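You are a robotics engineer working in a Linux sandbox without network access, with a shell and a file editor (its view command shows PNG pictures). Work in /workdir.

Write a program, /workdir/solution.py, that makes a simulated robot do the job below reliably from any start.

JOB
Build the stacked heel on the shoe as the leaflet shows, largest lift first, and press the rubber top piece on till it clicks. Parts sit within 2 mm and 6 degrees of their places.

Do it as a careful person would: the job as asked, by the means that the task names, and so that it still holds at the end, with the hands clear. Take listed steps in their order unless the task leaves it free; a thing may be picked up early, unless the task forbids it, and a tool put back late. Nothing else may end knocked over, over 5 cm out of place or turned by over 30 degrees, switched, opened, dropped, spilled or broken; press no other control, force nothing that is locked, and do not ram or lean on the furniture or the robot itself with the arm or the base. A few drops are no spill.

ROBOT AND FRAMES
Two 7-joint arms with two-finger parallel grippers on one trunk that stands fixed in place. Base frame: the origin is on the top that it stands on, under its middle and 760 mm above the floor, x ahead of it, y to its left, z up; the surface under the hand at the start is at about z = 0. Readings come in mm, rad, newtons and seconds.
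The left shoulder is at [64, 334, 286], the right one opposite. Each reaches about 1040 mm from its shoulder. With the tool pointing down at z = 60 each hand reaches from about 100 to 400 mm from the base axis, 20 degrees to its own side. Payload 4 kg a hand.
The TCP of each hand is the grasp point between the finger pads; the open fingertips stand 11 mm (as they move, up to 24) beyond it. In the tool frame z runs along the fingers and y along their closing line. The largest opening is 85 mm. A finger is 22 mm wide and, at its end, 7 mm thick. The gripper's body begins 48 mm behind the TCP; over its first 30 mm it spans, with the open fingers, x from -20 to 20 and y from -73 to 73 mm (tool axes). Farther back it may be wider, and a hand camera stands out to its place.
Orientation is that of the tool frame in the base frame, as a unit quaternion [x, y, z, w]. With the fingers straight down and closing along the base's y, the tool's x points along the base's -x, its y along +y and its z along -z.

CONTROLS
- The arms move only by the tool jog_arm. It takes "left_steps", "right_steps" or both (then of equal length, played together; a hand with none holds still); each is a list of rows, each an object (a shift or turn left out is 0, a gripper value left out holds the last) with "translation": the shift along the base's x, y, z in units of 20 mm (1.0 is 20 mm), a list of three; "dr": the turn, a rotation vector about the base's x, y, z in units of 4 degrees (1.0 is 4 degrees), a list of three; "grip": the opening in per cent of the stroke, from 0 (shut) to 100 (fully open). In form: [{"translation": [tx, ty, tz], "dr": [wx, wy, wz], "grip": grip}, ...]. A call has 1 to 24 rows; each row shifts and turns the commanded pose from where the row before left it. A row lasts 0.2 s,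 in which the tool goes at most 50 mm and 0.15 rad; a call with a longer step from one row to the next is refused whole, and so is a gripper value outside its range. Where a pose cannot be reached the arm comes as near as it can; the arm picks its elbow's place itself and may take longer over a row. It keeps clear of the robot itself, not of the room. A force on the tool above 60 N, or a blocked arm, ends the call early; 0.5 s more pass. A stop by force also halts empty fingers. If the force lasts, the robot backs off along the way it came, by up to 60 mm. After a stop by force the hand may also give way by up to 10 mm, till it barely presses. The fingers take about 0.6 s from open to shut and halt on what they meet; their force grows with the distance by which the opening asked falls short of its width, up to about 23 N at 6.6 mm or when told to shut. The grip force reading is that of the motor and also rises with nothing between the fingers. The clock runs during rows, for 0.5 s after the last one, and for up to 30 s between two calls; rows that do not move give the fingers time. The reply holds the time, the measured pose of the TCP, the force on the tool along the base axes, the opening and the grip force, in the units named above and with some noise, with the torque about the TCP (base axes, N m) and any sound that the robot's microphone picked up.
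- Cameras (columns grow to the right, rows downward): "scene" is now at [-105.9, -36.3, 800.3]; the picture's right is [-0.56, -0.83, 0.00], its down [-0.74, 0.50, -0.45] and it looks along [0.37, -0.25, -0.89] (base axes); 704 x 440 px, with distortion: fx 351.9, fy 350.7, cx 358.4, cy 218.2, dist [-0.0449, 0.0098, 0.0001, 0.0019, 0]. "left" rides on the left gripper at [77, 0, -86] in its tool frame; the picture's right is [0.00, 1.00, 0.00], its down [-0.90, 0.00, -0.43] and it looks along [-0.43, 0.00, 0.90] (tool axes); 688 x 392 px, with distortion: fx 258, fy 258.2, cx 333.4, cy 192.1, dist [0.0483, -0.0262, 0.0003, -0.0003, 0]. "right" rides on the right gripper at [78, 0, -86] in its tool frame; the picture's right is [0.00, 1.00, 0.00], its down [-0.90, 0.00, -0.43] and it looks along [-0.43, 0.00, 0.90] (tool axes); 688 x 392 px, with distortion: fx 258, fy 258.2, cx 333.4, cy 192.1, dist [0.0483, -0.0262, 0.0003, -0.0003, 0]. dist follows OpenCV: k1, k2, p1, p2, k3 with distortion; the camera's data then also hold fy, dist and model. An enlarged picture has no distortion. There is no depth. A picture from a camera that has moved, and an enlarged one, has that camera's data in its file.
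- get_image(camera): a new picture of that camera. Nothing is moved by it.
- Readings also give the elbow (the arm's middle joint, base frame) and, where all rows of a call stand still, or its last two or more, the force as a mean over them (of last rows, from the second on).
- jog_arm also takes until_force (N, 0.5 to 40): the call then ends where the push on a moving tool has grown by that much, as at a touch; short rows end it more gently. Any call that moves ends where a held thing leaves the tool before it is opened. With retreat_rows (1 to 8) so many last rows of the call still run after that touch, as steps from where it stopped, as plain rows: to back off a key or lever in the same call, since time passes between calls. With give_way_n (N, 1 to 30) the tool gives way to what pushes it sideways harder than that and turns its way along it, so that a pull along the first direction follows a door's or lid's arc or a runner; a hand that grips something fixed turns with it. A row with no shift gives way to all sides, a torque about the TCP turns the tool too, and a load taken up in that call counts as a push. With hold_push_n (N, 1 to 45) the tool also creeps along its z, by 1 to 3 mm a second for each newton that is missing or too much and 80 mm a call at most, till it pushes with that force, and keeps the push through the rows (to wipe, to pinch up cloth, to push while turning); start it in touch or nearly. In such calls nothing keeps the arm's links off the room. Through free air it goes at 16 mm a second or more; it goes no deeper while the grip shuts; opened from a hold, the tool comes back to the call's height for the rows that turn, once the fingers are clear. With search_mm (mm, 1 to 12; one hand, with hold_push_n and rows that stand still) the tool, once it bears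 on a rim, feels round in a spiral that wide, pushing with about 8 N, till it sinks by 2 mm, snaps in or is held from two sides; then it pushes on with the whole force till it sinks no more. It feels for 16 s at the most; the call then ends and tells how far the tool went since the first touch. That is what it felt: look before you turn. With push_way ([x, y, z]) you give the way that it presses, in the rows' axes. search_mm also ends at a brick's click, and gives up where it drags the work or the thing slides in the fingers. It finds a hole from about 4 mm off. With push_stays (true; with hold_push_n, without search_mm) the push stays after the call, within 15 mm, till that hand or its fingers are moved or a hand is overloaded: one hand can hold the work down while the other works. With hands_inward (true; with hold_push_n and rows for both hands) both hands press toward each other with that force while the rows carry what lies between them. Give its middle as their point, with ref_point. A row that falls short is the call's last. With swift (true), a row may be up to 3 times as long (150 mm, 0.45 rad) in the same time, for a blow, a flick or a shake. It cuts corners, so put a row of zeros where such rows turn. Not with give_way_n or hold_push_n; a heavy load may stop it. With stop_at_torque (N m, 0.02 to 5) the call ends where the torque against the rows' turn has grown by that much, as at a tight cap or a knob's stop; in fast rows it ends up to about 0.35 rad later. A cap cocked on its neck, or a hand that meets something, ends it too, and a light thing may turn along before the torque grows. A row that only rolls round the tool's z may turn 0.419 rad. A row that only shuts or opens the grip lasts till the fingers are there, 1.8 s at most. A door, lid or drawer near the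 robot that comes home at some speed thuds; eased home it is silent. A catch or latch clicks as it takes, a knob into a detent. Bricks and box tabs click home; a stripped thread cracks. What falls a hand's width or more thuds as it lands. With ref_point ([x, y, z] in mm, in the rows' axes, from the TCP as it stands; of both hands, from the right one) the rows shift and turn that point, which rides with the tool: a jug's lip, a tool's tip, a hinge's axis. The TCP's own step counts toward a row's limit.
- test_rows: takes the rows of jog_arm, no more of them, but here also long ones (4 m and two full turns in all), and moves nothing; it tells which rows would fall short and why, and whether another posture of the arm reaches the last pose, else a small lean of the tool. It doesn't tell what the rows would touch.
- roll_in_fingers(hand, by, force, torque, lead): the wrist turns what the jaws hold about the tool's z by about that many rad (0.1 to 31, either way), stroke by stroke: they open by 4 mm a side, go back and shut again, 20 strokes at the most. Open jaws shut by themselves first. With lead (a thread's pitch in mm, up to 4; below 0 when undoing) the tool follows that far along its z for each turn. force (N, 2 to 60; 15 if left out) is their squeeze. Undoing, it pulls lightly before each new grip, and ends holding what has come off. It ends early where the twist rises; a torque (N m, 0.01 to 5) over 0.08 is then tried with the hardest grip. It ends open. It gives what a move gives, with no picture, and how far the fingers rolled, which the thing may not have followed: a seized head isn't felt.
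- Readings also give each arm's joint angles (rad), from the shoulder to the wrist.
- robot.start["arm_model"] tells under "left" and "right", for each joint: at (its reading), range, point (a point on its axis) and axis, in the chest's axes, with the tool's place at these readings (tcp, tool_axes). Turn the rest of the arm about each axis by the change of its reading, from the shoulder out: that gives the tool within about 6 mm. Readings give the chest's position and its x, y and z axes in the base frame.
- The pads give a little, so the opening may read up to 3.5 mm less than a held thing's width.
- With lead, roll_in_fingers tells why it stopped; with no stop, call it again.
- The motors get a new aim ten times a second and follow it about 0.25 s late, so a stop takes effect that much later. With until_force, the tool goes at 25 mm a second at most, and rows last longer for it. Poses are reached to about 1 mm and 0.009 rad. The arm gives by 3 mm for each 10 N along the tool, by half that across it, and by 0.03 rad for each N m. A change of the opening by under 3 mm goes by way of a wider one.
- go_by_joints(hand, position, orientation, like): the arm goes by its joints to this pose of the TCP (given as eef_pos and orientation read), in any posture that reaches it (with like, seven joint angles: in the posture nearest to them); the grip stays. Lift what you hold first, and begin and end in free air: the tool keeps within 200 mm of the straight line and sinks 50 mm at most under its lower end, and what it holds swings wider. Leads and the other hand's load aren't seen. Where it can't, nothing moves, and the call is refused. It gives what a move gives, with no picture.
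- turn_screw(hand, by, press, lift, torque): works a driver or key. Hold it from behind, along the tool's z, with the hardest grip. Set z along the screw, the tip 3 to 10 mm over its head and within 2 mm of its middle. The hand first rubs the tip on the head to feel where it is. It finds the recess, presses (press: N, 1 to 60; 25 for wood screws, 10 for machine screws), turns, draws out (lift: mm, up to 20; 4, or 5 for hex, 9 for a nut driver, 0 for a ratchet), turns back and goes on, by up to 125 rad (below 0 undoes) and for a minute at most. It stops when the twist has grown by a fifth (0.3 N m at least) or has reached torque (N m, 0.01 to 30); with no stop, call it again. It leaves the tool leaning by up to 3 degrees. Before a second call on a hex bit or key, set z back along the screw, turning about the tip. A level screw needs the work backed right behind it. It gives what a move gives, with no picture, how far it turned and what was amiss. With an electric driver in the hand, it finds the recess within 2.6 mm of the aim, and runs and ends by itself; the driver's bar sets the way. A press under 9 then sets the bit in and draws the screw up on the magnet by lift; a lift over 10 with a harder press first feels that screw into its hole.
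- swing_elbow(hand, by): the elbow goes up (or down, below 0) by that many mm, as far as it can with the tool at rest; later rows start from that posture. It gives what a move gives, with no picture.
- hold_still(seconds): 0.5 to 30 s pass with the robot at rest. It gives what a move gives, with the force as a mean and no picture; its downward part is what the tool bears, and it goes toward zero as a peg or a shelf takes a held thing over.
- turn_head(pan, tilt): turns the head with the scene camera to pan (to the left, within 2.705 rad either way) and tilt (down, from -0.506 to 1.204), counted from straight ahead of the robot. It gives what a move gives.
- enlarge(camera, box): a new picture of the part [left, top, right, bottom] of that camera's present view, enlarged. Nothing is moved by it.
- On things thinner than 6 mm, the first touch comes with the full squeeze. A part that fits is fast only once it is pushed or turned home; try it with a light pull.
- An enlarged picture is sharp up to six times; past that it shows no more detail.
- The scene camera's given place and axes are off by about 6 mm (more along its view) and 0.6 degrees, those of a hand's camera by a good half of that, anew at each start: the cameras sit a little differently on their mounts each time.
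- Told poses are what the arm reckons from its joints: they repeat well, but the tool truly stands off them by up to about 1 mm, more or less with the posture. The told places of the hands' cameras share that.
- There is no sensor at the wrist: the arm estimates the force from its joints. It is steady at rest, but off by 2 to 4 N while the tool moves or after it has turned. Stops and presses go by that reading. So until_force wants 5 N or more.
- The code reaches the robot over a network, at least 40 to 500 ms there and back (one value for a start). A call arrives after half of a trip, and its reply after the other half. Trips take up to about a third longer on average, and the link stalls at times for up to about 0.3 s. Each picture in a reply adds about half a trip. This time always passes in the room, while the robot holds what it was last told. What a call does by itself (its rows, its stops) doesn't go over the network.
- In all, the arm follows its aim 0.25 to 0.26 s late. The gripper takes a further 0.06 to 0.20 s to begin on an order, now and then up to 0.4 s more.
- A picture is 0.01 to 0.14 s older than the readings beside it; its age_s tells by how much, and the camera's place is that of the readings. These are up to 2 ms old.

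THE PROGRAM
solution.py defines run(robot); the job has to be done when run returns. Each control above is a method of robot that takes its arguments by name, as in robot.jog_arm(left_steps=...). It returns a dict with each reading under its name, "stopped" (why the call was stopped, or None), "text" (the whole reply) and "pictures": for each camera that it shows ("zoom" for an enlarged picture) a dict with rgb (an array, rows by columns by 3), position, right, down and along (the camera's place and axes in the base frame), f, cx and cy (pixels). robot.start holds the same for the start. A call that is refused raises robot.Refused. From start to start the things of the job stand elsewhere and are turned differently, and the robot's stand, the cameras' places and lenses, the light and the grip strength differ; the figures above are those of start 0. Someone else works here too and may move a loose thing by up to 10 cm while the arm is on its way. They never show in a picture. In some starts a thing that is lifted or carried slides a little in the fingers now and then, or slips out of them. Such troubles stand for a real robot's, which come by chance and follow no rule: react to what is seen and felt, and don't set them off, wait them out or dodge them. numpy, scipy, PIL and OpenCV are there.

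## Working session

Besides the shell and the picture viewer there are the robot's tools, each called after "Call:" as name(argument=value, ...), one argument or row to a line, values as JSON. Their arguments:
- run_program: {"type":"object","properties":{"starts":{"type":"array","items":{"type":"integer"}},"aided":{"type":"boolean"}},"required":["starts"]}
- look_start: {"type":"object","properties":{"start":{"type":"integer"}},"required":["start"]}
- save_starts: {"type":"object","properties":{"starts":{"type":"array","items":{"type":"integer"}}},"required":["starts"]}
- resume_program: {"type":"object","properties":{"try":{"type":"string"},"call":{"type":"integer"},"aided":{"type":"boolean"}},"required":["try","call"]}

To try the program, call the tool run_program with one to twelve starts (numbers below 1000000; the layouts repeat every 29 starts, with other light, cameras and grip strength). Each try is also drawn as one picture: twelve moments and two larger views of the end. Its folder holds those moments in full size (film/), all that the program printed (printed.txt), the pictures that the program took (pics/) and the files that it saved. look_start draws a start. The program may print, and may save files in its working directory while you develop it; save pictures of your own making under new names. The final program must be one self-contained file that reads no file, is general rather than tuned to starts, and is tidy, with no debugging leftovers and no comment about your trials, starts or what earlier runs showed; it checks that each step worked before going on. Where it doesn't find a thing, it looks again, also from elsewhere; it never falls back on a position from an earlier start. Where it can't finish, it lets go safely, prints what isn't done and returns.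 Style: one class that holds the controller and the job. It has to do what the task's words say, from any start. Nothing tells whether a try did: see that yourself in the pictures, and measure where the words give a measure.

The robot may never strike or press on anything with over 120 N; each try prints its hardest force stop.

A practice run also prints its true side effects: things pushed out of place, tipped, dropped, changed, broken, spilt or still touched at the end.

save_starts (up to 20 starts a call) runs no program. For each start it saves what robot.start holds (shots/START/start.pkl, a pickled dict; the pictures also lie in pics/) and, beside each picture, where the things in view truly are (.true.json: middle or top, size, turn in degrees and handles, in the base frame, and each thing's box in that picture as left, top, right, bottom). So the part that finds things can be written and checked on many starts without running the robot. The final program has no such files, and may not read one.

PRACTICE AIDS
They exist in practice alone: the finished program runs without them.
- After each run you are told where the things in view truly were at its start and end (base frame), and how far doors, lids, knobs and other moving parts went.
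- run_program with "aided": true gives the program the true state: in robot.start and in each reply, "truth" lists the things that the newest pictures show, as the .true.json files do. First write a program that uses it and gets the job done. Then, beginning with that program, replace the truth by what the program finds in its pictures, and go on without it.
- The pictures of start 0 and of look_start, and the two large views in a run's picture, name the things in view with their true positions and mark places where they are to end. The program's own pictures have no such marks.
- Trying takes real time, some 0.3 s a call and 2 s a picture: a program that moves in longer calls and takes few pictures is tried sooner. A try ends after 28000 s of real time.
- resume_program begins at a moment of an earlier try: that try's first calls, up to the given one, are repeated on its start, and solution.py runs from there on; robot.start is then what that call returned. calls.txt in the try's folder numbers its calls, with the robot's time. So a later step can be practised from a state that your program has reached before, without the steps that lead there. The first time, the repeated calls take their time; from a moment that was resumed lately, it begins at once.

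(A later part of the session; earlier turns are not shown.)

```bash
        wrist = self.wrist_from_shoulder(poses[0])
        heading = np.arctan2(wrist[1], wrist[0])
        roll = (yaw_of(poses[0][1]) - heading) % (2 * np.pi)
        best = np.inf, None
        for seed_roll in (roll, roll - 2 * np.pi):
            if abs(seed_roll) > 4.4:
                continue
            chain = [np.array([heading, 0.6, 0, 1.9, 0, 1.1, seed_roll])]
            for pose in poses:
                chain.append(self.solve_arm(pose, chain[-1]))
                if chain[-1] is None:
                    break
            else:
                swing = max(abs(joints[2]) for joints in chain)
                swing += 0.03 * abs(chain[1][6] - self.state["right_joint angles"][6])
                if swing < best[0]:
                    best = swing, chain[1]
        return best

    def obstacles(self, but=None):
        """Boxes round the shoe's front, the arm's own foot and the loose parts."""
        boxes = [(self.heel, [rear[0], min(rear[2], front[2]) - 3, -200],
                  [front[0], max(rear[1], front[1]) + 3, front[3] - PIN_LENGTH])
                 for rear, front in zip(SOLE[6:], SOLE[7:])]
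        boxes += [((self.joint_points[0], turn(angle * UP)), [-46, -20, -200], [46, 20, 200])
                  for angle in np.radians([0, 45, 90, 135])]
        boxes += [(pose, [BREAST - part.length, -part.width / 2, -30], [BREAST, part.width / 2, 0])
                  for part, pose in self.places.items() if part != but]
        return boxes

    def heel_boxes(self):
        return [(self.heel, [-39, -34, -200], [30, 34, self.stack - PIN_LENGTH]),
                (self.heel, [-13, -3, -200], [13, 3, 0])]

    @staticmethod
    def grip_width(part, grasp):
        return part.length if grasp.side % 180 else part.width

    def grasp_pose(self, part, grasp, depth):
        """The tool in the part's frame, the pads' lowest corner that deep under the top face."""
        axes, lean = tool_axes(*grasp), np.radians(grasp.lean)
        middle = np.array([BREAST - part.length / 2 if grasp.side % 180 else 8.0, 0, -depth])
        above = depth - part.thick / 2
        ahead = (min(above / np.tan(lean), 2 * PAD_HALF) - above * np.tan(lean)) / 2
        corner = middle + turn(np.radians(grasp.side) * UP) @ [ahead, 0, 0]
        return corner - axes @ [-PAD_HALF, 0, fingertip(self.grip_width(part, grasp))], axes

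    @staticmethod
    def grasp_depth(part, pose):
        """Parts on their posts leave room for the fingertips under them; others do not."""
        if abs(pose[0][2] - SHELF_HEIGHT) > 4:
            return part.thick - 1
        return part.thick + (1 if part == TOP_PIECE else 4)

    def seat_of(self, part):
        return shifted(self.heel, (self.stack + part.thick - PIN_LENGTH) * UP)

    def plan_grasps(self, part, pose, goal):
        """Grasps that reach the part and its goal with room to spare, best first, with postures."""
        options = []
        for grasp in (Grasp(side, lean) for side in (0, -90, 90, 180) for lean in range(15, 60, 5)):
            held = self.grasp_pose(part, grasp, self.grasp_depth(part, pose))
            take, put = compose(pose, held), compose(goal, held)
            spans = [np.linalg.norm(self.wrist_from_shoulder(p)) for p in (take, put)]
            if min(spans) < 250 or max(spans) > 720:
                continue
            hull = hand_points(self.grip_width(part, grasp) + 16)
            room = min(gap_to_boxes(hull @ take[1].T + take[0], self.obstacles(part) + self.heel_boxes()),
                       gap_to_boxes(hull[hull[:, 2] < -15] @ put[1].T + put[0], self.obstacles(part)))
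            if room > 2:
                cost = abs(grasp.lean - 25) / 20 + 1.2 * (grasp.side % 180 > 0) + max(12 - room, 0) / 4
                options.append((cost + max(265 - min(spans), 0) / 20, grasp, take, put))
        plans = []
        for cost, grasp, take, put in sorted(options, key=lambda option: option[0]):
            if len(plans) >= 5:
                break
            swing, joints = self.posture_for([at_height(take, TRAVEL_HEIGHT), take, at_height(take, 170),
                                              at_height(put, 170), put])
            if swing < 1.5:
                plans.append((cost + swing, grasp, take, put, joints))
        return [plan[1:] for plan in sorted(plans, key=lambda plan: plan[0])]

    def in_reach(self, *poses):
        rows = self.rows_through((self.aim,) + poses, 1000, 1.5)
        return "every row is in reach" in self.robot.test_rows(right_steps=rows)["text"]

    # ------------------------------------------------------------ looking

    def view_of(self, picture):
        axes = Rotation.from_matrix(np.array([picture[key] for key in ("right", "down", "along")]).T)
        told = np.array(picture["position"], float), axes.as_matrix()
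        self.mounts.append(compose(invert(self.tool()), told))
        return View(np.asarray(picture["rgb"], np.float32), *compose(told, self.mount_error),
                    np.array([picture["f"], picture.get("fy", picture["f"])]),
                    np.array([picture["cx"], picture["cy"]]), picture.get("dist", np.zeros(5)))

    def mount(self):
        """The camera's pose in the tool frame."""
        places, axes = zip(*self.mounts)
        told = np.mean(places, 0), Rotation.from_matrix(np.array(axes)).mean().as_matrix()
        return compose(told, self.mount_error)

    def look(self):
        return self.view_of(self.robot.get_image(camera="right")["pictures"]["right"])

    def look_at(self, point, half):
        """An enlarged picture of what lies within `half` of a point."""
        place, axes = compose(self.tool(), self.mount())
        around = point + half * np.array([[1, 0, 0], [-1, 0, 0], [0, 1, 0], [0, -1, 0]])
        pixels = project(self.lens._replace(place=place, axes=axes), around)
        size = np.array(self.lens.rgb.shape[1::-1])
        reach = np.clip(np.ptp(pixels, axis=0) / 2, 33, size / 2)
        middle = np.clip(pixels.mean(0), reach, size - reach)
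        box = np.r_[np.ceil(middle - reach), np.floor(middle + reach)].tolist()
        return self.view_of(self.robot.enlarge(camera="right", box=box)["pictures"]["zoom"])

    def go_to_lookout(self, place):
        self.swing_to((np.array(place, float), tool_axes(0, VIEW_LEAN)))

    def calibrate_camera(self):
        """Finds how the camera really sits from where it sees the open fingertips."""
        points, normals, tangents = finger_outline(self.state["right_width"])
        view = self.look_at(self.tool()[0], 58)._replace(place=np.zeros(3), axes=np.eye(3))
        mount = self.mount()

        def error_at(values):
            return values[:3], turn(np.radians(values[3]) * UP)

        def model(values):
            place, axes = compose(mount, error_at(values))
            return (points - place) @ axes, normals @ axes, tangents @ axes

        def darker(inside, outside):
            return np.clip(3 * (1 - inside.sum(2) / (outside.sum(2) + 1)), 0, 1)

        values, share = fit_outline(view, model, (5, 5, 5, 0.5), (12, 5, 1), darker)
        if share > 0.8:
            self.mount_error = error_at(values)
        return share > 0.8

    def identify(self, view, centre, half):
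        """Notes the pose of each loose part that an enlarged picture shows near a point."""
        found = {}
        for _, colour, width, rough in find_shapes(view, centre, (half, half), self.white, 0.5):
            for part in self.loose_parts():
                place = view.place + (rough[0] - view.place) * part.width / width
                if part.colour != colour or not -25 < place[2] < 60 or part in found:
                    continue
                pose, share = fit_part(view, part, (place, rough[1]), (8, 8, 15, 0.02, 0.02, 4), 3)
                if share > 0.6 and -8 < pose[0][2] < 42:
                    found[part] = pose
        self.places.update(found)
        return found

    def loose_parts(self):
        return [part for part, below in zip(PARTS, np.cumsum([0] + [p.thick for p in PARTS]))
                if below >= self.stack]

    def survey(self, wanted):
        """Looks over the table, from one place after another, till all that is wanted is found."""
        calibrated = self.heel is not None
        for lookout in LOOKOUTS:
            try:
                self.go_to_lookout(lookout)
            except Retry:
                continue
            calibrated = calibrated or self.calibrate_camera()
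            view = self.look()
            centre, half = np.array([*view.place[:2], SHELF_HEIGHT]), (290, 540)
            if self.white is None:
                self.white = np.median(view.rgb[:view.rgb.shape[0] // 2].reshape(-1, 3), 0)
            if self.heel is None:
                self.heel = find_heel(view, centre, half, self.white)
            for _, colour, _, (place, _) in find_shapes(view, centre, half, self.white)[:12]:
                known = any(np.linalg.norm((pose[0] - place)[:2]) < 25 for pose in self.places.values())
                if not known and any(part.colour == colour and part not in self.places for part in wanted):
                    self.identify(self.look_at(place, 55), place, 55)
            if calibrated and self.heel is not None and all(part in self.places for part in wanted):
                return
        if self.heel is None or not calibrated:
            raise Trouble("the shoe was not found" if calibrated else "the camera could not be checked")

    def over_heel(self, height):
        """A pose from which the camera looks down on the heel, with the TCP that far over the pins."""
        return compose(self.heel, (np.array([35.0, 0, height]), tool_axes(0, VIEW_LEAN)))

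    def measure_heel(self):
        self.swing_to(self.over_heel(100))
        for aside in (0, 25, -25):
            self.travel(shifted(self.over_heel(45), aside * self.heel[1][:, 1]))
            heel = find_pins(self.look_at(self.heel[0], 24), self.heel, 9)
            if heel is not None:
                self.heel = heel
                return
        raise Trouble("the pins were not found")

    def measure_hold(self, part, held):
        """The tool's pose in the frame of the part that it holds, measured anew."""
        view = self.look_at(compose(self.tool(), invert(held))[0], 42)
        tool = compose((view.place, view.axes), invert(self.mount()))
        width = self.state["right_width"]

        def by_the_pads(points):
            local = (points - tool[0]) @ tool[1]
            return (np.abs(local[:, 1]) > width / 2 - 2) & (np.abs(local[:, 0]) < 16) & (part == TOP_PIECE)

        closing = np.abs(held[1][:, 1])
        spread = np.r_[5 - 4 * closing, 0.3 + 6 * closing + UP]
        pose, share = fit_part(view, part, compose(tool, invert(held)), spread, 8, by_the_pads)
        if share < 0.6:
            raise Retry("it is not seen in the fingers")
        return compose(invert(pose), tool)

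    # ------------------------------------------------------------ the steps of the job

    def approach(self, part):
        """Brings the open fingers over the part, in a posture that also reaches the heel."""
        for grasp, take, put, joints in self.plan_grasps(part, self.places[part], self.seat_of(part)):
            try:
                self.swing_to(at_height(take, TRAVEL_HEIGHT), joints)
            except Retry:
                continue
            if self.in_reach(take, at_height(take, 170), at_height(put, 170), put):
                return grasp
        raise Retry("no grasp reaches it")

    def look_again(self, part, half):
        """Measures a loose part again; tells how far it is from where it was."""
        before = self.places.pop(part)
        if part not in self.identify(self.look_at(before[0], half), before[0], half):
            raise Retry("it is no longer where it was")
        now = self.places[part]
        return np.linalg.norm((now[0] - before[0])[:2]) + 60 * np.linalg.norm(turn_between(before[1], now[1]))

    def pick(self, part):
        """Takes the part up; gives the grasp and the tool's pose in the part's frame."""
        if part not in self.places:
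            self.survey([part])
        if part not in self.places:
            raise Retry("it is not to be seen")
        grasp = self.approach(part)
        width = self.grip_width(part, grasp)
        if self.look_again(part, 55) > 15:
            raise Retry("it has been moved")
        held = self.grasp_pose(part, grasp, self.grasp_depth(part, self.places[part]))
        self.grip(width + 16)
        self.travel(shifted(compose(self.places[part], held), 25 * UP))
        if self.look_again(part, 45) > 6:
            raise Retry("it has been moved")
        take = compose(self.places[part], held)
        if not self.move(shifted(take, 15 * UP), take, step=5, until_force=8):
            del self.places[part]
            raise Retry("the fingers met something beside it")
        self.grip(0)
        del self.places[part]
        if not self.holds(width):
            raise Retry("the fingers did not close on it")
        self.travel(shifted(take, 20 * UP), step=10)
        return grasp, held

    def carry(self, part, grasp, held):
        """Brings the part's holes just over the pins; gives the tool's pose in the part's frame."""
        def above_pins(gap):
            return compose(shifted(self.heel, (part.thick + gap) * UP), held)

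        aside = self.heel[1] @ turn(np.radians(grasp.side) * UP) @ [45 if grasp.side % 180 else 58, 0, 0]
        beside = shifted(above_pins(18), aside)
        height = beside[0][2] + 10
        self.travel(at_height(self.aim, height), at_height(beside, height), beside, step=25)
        if not self.holds(self.grip_width(part, grasp)):
            raise Retry("it slipped out of the fingers")
        self.heel = find_pins(self.look_at(self.heel[0], 18), self.heel, 3) or self.heel
        self.travel(above_pins(12), step=20)
        for _ in range(4):
            before, held = held, self.measure_hold(part, held)
            self.travel(above_pins(3), step=6)
            if not self.holds(self.grip_width(part, grasp)):
                raise Retry("it slipped out of the fingers")
            if np.linalg.norm(invert(before)[0] - invert(held)[0]) < 0.6:
                return held
        raise Retry("it does not lie still in the fingers")

    def thread(self, part, held):
        """Lowers the part along the pins till it or the fingertips are just over the stack."""
        tip = held[0] + held[1] @ [-PAD_HALF, 0, fingertip(self.state["right_width"])]
        overhang = max(-tip[2] - part.thick, 0)
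        low = compose(shifted(self.seat_of(part), (overhang + 0.7) * UP), held)
        entered = compose(shifted(self.heel, (part.thick - 3.5) * UP), held)
        if not self.move(at_height(entered, max(entered[0][2], low[0][2])), step=1.0, until_force=6):
            return False
        if low[0][2] < entered[0][2]:
            self.move(low, step=4, until_force=10)
        return True

    def check_seat(self, part):
        """The part's pose on the heel against its place: (mm aside, mm too high, degrees), or None."""
        seat = self.seat_of(part)
        pose, share = fit_part(self.look_at(seat[0], 42), part, seat, (2, 2, 8, 2, 2, 3), 5)
        if share < 0.55:
            return None
        miss = pose[0] - seat[0]
        return np.linalg.norm(miss[:2]), miss[2], np.degrees(np.linalg.norm(turn_between(seat[1], pose[1])))

    def set_on(self, part):
        grasp, held = self.pick(part)
        held = self.carry(part, grasp, held)
        if not self.thread(part, held) and part != TOP_PIECE:
            raise Trouble("it does not go onto the pins")
        self.grip(self.grip_width(part, grasp) + 14)
        self.travel(at_height(self.aim, self.heel[0][2] + 45), step=20)
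        self.grip(STROKE)
        miss = self.check_seat(part)
        if miss is None:
            raise Trouble("it is not seen on the heel")

    def press_top_piece(self):
        axes = self.heel[1] @ tool_axes(0, 25)
        top = self.seat_of(TOP_PIECE)[0]
        touch = top - axes @ [-PAD_HALF, 0, fingertip(0)], axes
        self.grip(0)
        self.travel(shifted(touch, 25 * UP), shifted(touch, 8 * UP))
        self.move(shifted(touch, -12 * UP), step=1.0, until_force=40)
        self.travel(self.over_heel(45))
        self.grip(STROKE)
        self.check_seat(TOP_PIECE)

    def build(self):
        self.park_left_hand()
        self.survey(PARTS)
        self.measure_heel()
        for part in PARTS:
            for _ in range(4):
                try:
                    self.set_on(part)
                    break
                except Retry as reason:
                    print(f"{part.name}: {reason}")
                    if self.state["right_grip_force"] > 5 and self.state["right_width"] > 30:
                        raise Trouble(reason)
                    self.rise()
                    self.grip(STROKE)
            else:
                raise Trouble(f"the {part.name} could not be set on")
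            if part == TOP_PIECE:
                self.press_top_piece()
            self.stack += part.thick
        self.rise()

    def run(self):
        try:
            self.build()
            print("The heel is built.")
        except (Trouble, Retry, self.robot.Refused) as reason:
            print(f"Not done: {', '.join(part.name for part in self.loose_parts())} ({reason}).")


def run(robot):
    HeelBuilder(robot).run()
E
cat > dev/wrap.py <<'E'


# ---- development wrapper
import pickle, time, traceback
_LOG=[];_V=[];_CUR={}
def _f(x):
    if isinstance(x,View): return 'view%d'%next((i for i,v in enumerate(_V) if v['id']==id(x.rgb)),-1)
    if isinstance(x,Part): return x.name
    if isinstance(x,Grasp): return str(tuple(x))
    if isinstance(x,tuple) and len(x)==2 and getattr(x[1],'shape',0)==(3,3):
        return '<%s %s>'%(np.round(x[0],1).tolist(),np.round(Rotation.from_matrix(x[1]).as_euler('xyz',degrees=True),1).tolist())
    if isinstance(x,(tuple,list)): return '('+', '.join(map(_f,x[:12]))+')'
    if isinstance(x,dict): return '{'+', '.join(_f(k)+': '+_f(v) for k,v in x.items())+'}'
    if isinstance(x,np.ndarray): return str(np.round(x.astype(float),2).tolist())
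    if isinstance(x,(float,np.floating)): return '%.2f'%x
    if callable(x): return 'fn'
    return str(x)
def _wrap(fn,name,skip=0,args=True):
    def g(*a,**k):
        try: r=fn(*a,**k)
        except Exception as e:
            _LOG.append('%s raised %r'%(name,e)); raise
        _LOG.append('%s%s -> %s'%(name,_f(a[skip:]) if args else '',_f([p[0] for p in r]) if name=='plan_grasps' else _f(r))); return r
    return g
for _n in ('fit_part','find_pins','find_heel','find_shapes'): globals()[_n]=_wrap(globals()[_n],_n)
for _n in ('calibrate_camera','plan_grasps','approach','look_again','measure_hold','thread','check_seat','set_on','in_reach','press_top_piece','push','pick','put_down','turn_over','settle','rescue'):
    if hasattr(HeelBuilder,_n): setattr(HeelBuilder,_n,_wrap(getattr(HeelBuilder,_n),_n,1))
_vo=HeelBuilder.view_of
_KEEP=[]
def _view_of(s,p,*a,**k):
    v=_vo(s,p,*a,**k);_KEEP.append(v.rgb);_V.append(dict(id=id(v.rgb),v=(v.rgb.astype(np.uint8),)+tuple(v[1:]),tool=s.tool(),width=s.state['right_width'],truth=_CUR.get('truth'),white=getattr(s,'white',None),heel=getattr(s,'heel',None)));return v
HeelBuilder.view_of=_view_of
class _Robot:
    def __init__(s,r): s.r=r;s.start=r.start;s.Refused=r.Refused;s.n=0;s.T={}
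    def __getattr__(s,name):
        def g(**k):
            s.n+=1
            try: r=getattr(s.r,name)(**k)
            except Exception as e:
                _LOG.append('  #%d %s REFUSED %s'%(s.n,name,e)); raise
            t='  #%d %s %s'%(s.n,name,{a:b for a,b in k.items() if a in('until_force','hold_push_n')} or '')
            if 'time_s' in r:
                t+=' t=%s p=%s F=%s w=%s/%s q=%s'%(r['time_s'],r['right_eef_pos'],r['right_contact_force'],r['right_width'],r['right_grip_force'],np.round(r['right_joint angles'],1).tolist())
                t+=' '.join(' | '+l for l in r['text'].split('\n') if not l.startswith(('left','right_e','right_o','right_c','right_f','right_w','right_g','right_j','right_m','right j','chest','head','time')))
            if name=='test_rows': t+=r['text']
            if r.get('stopped'): t+=' STOPPED '+str(r['stopped'])
            if r.get('pictures'): t+=' view%d'%len(_V)
            if r.get('truth'):
                _CUR['truth']=r['truth']
                for th in r['truth']:
                    if 'heel' in th['name'] or 'rubber' in th['name']:
                        v=(th['centre'],th['yaw'],th['tilt'])
                        if s.T.get(th['name'],v)!=v: t+='\n      TRUE %s %s'%(th['name'],v)
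                        s.T[th['name']]=v
            _LOG.append(t);return r
        return g
def run(robot):
    t=time.time();b=HeelBuilder(_Robot(robot))
    try: b.run()
    except Exception: print(traceback.format_exc()[-600:])
    _LOG.append('mount_error %s real %.0f cpu %.0f'%(_f(b.mount_error),time.time()-t,time.process_time()))
    open('log.txt','w').write('\n'.join(_LOG)+'\n');pickle.dump(_V,open('views.pkl','wb'))
E
cat > dev/t8.py <<'E'
import sys,pickle,time,json;sys.path.insert(0,'dev')
from main import *
np.set_printoptions(precision=2,suppress=True,linewidth=200)
class R: pass
for s in [0,2,5,7,15,25]:
    L=pickle.load(open(f'runs/005_start{s}/log.pkl','rb'))
    r=R();r.start=pickle.load(open(f'shots/{s}/start.pkl','rb'));b=HeelBuilder(r)
    b.state=L[4]['st'];b.look_at=lambda *a:b.view_of(L[4]['pic']);ok=b.calibrate_camera()
    v=b.view_of(L[3]['pic']);white=np.median(v.rgb[:196].reshape(-1,3),0);t=time.time();c=np.array([*v.place[:2],26])
    b.heel=find_heel(v,c,(290,540),white);t1=time.time();F=find_shapes(v,c,(290,540),white)
    print(s,ok,b.mount_error[0],b.heel[0],yaw_of(b.heel[1]),round(t1-t,1),round(time.time()-t1,1),[(round(float(f[0]),2),f[1],int(f[2])) for f in F])
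    T={t['name'].replace('heel ',''):t for e in L for t in e['truth']}
    b.places={p:(np.array(T[p.name]['centre'])+[0,0,3],turn(np.radians(T[p.name]['yaw']+90)*UP)) for p in PARTS}
    o=[];t=time.time()
    for p in PARTS:
        P=b.plan_grasps(p,b.places[p],b.seat_of(p));o.append((tuple(P[0][0]),len(P)) if P else None);del b.places[p];b.stack+=p.thick
    print('   ',o,round(time.time()-t,1))
E
python3 dev/t8.py; cat dev/main.py dev/wrap.py > solution.py
```

```text
0 True [-1.49  4.79  3.58] [ 225.61 -329.58  120.  ] 0.0 2.0 2.4 [(0.92, 'beige', 47), (0.86, 'beige', 55), (0.79, 'brown', 61), (0.75, 'red', 47), (0.68, 'black', 51), (0.62, 'brown', 63), (0.59, 'red', 59), (0.48, 'beige', 63), (0.47, 'beige', 49), (0.47, 'black', 49), (0.45, 'black', 49)]
    [((0, 25), 5), ((0, 25), 5), ((0, 25), 5), ((0, 25), 5), ((0, 30), 5), ((0, 25), 5), ((0, 25), 5)] 3.3
2 True [ 1.65 -0.2  -5.34] [ 175.45 -380.45  120.  ] 0.0 1.3 2.4 [(0.93, 'beige', 47), (0.89, 'brown', 55), (0.88, 'beige', 55), (0.87, 'black', 45), (0.81, 'red', 45), (0.8, 'brown', 49), (0.66, 'red', 59), (0.61, 'brown', 37), (0.51, 'beige', 41), (0.46, 'beige', 35), (0.45, 'brown', 61), (0.45, 'beige', 35)]
    [((0, 25), 5), ((0, 25), 5), ((0, 25), 5), ((-90, 35), 5), ((0, 30), 4), ((0, 35), 5), ((0, 25), 5)] 3.6
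5 True [-1.23 -1.81  2.16] [ 224.61 -429.92  120.  ] 0.0 1.3 2.1 [(0.9, 'beige', 47), (0.89, 'red', 51), (0.86, 'red', 47), (0.85, 'brown', 59), (0.84, 'brown', 51), (0.77, 'beige', 55), (0.76, 'black', 49), (0.55, 'beige', 63), (0.51, 'beige', 41)]
    [((0, 25), 5), ((0, 25), 5), ((0, 25), 5), ((-90, 25), 5), ((0, 25), 5), ((0, 25), 5), ((0, 25), 5)] 2.4
7 True [-2.79  4.58  7.34] [ 227.46 -330.63  120.  ] 0.0 1.2 2.3 [(0.92, 'beige', 47), (0.82, 'beige', 55), (0.8, 'red', 55), (0.76, 'brown', 59), (0.76, 'black', 45), (0.69, 'red', 47), (0.68, 'brown', 51), (0.49, 'brown', 55), (0.46, 'beige', 35), (0.46, 'black', 49), (0.45, 'black', 53), (0.45, 'beige', 61)]
    [((0, 25), 5), ((0, 25), 5), ((0, 25), 5), ((0, 25), 5), ((90, 35), 5), ((0, 25), 5), ((0, 25), 5)] 3.7
15 True [-2.65  0.96  2.26] [ 174.89 -280.35  120.  ] 0.0 1.1 1.8 [(0.95, 'beige', 47), (0.91, 'beige', 55), (0.88, 'brown', 57), (0.83, 'red', 53), (0.81, 'black', 45), (0.71, 'red', 47), (0.69, 'brown', 51), (0.52, 'beige', 63), (0.51, 'black', 45), (0.49, 'beige', 45), (0.48, 'black', 53)]
    [((0, 25), 5), ((0, 25), 5), ((0, 25), 5), ((0, 25), 5), ((0, 25), 5), ((0, 25), 5), ((0, 25), 5)] 1.8
25 True [-0.84 -1.9   2.23] [ 228.43 -530.61  120.  ] 0.026179938779914945 0.8 1.6 [(0.94, 'beige', 47), (0.85, 'red', 53), (0.83, 'brown', 57), (0.78, 'brown', 55), (0.72, 'black', 49), (0.72, 'beige', 61), (0.68, 'red', 53), (0.55, 'brown', 37), (0.52, 'beige', 61), (0.51, 'beige', 37), (0.47, 'brown', 37), (0.47, 'beige', 43), (0.45, 'black', 45)]
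    [((0, 25), 5), ((0, 25), 5), ((0, 25), 5), ((0, 25), 5), ((0, 25), 5), ((0, 25), 5), ((0, 25), 5)] 2.3
```

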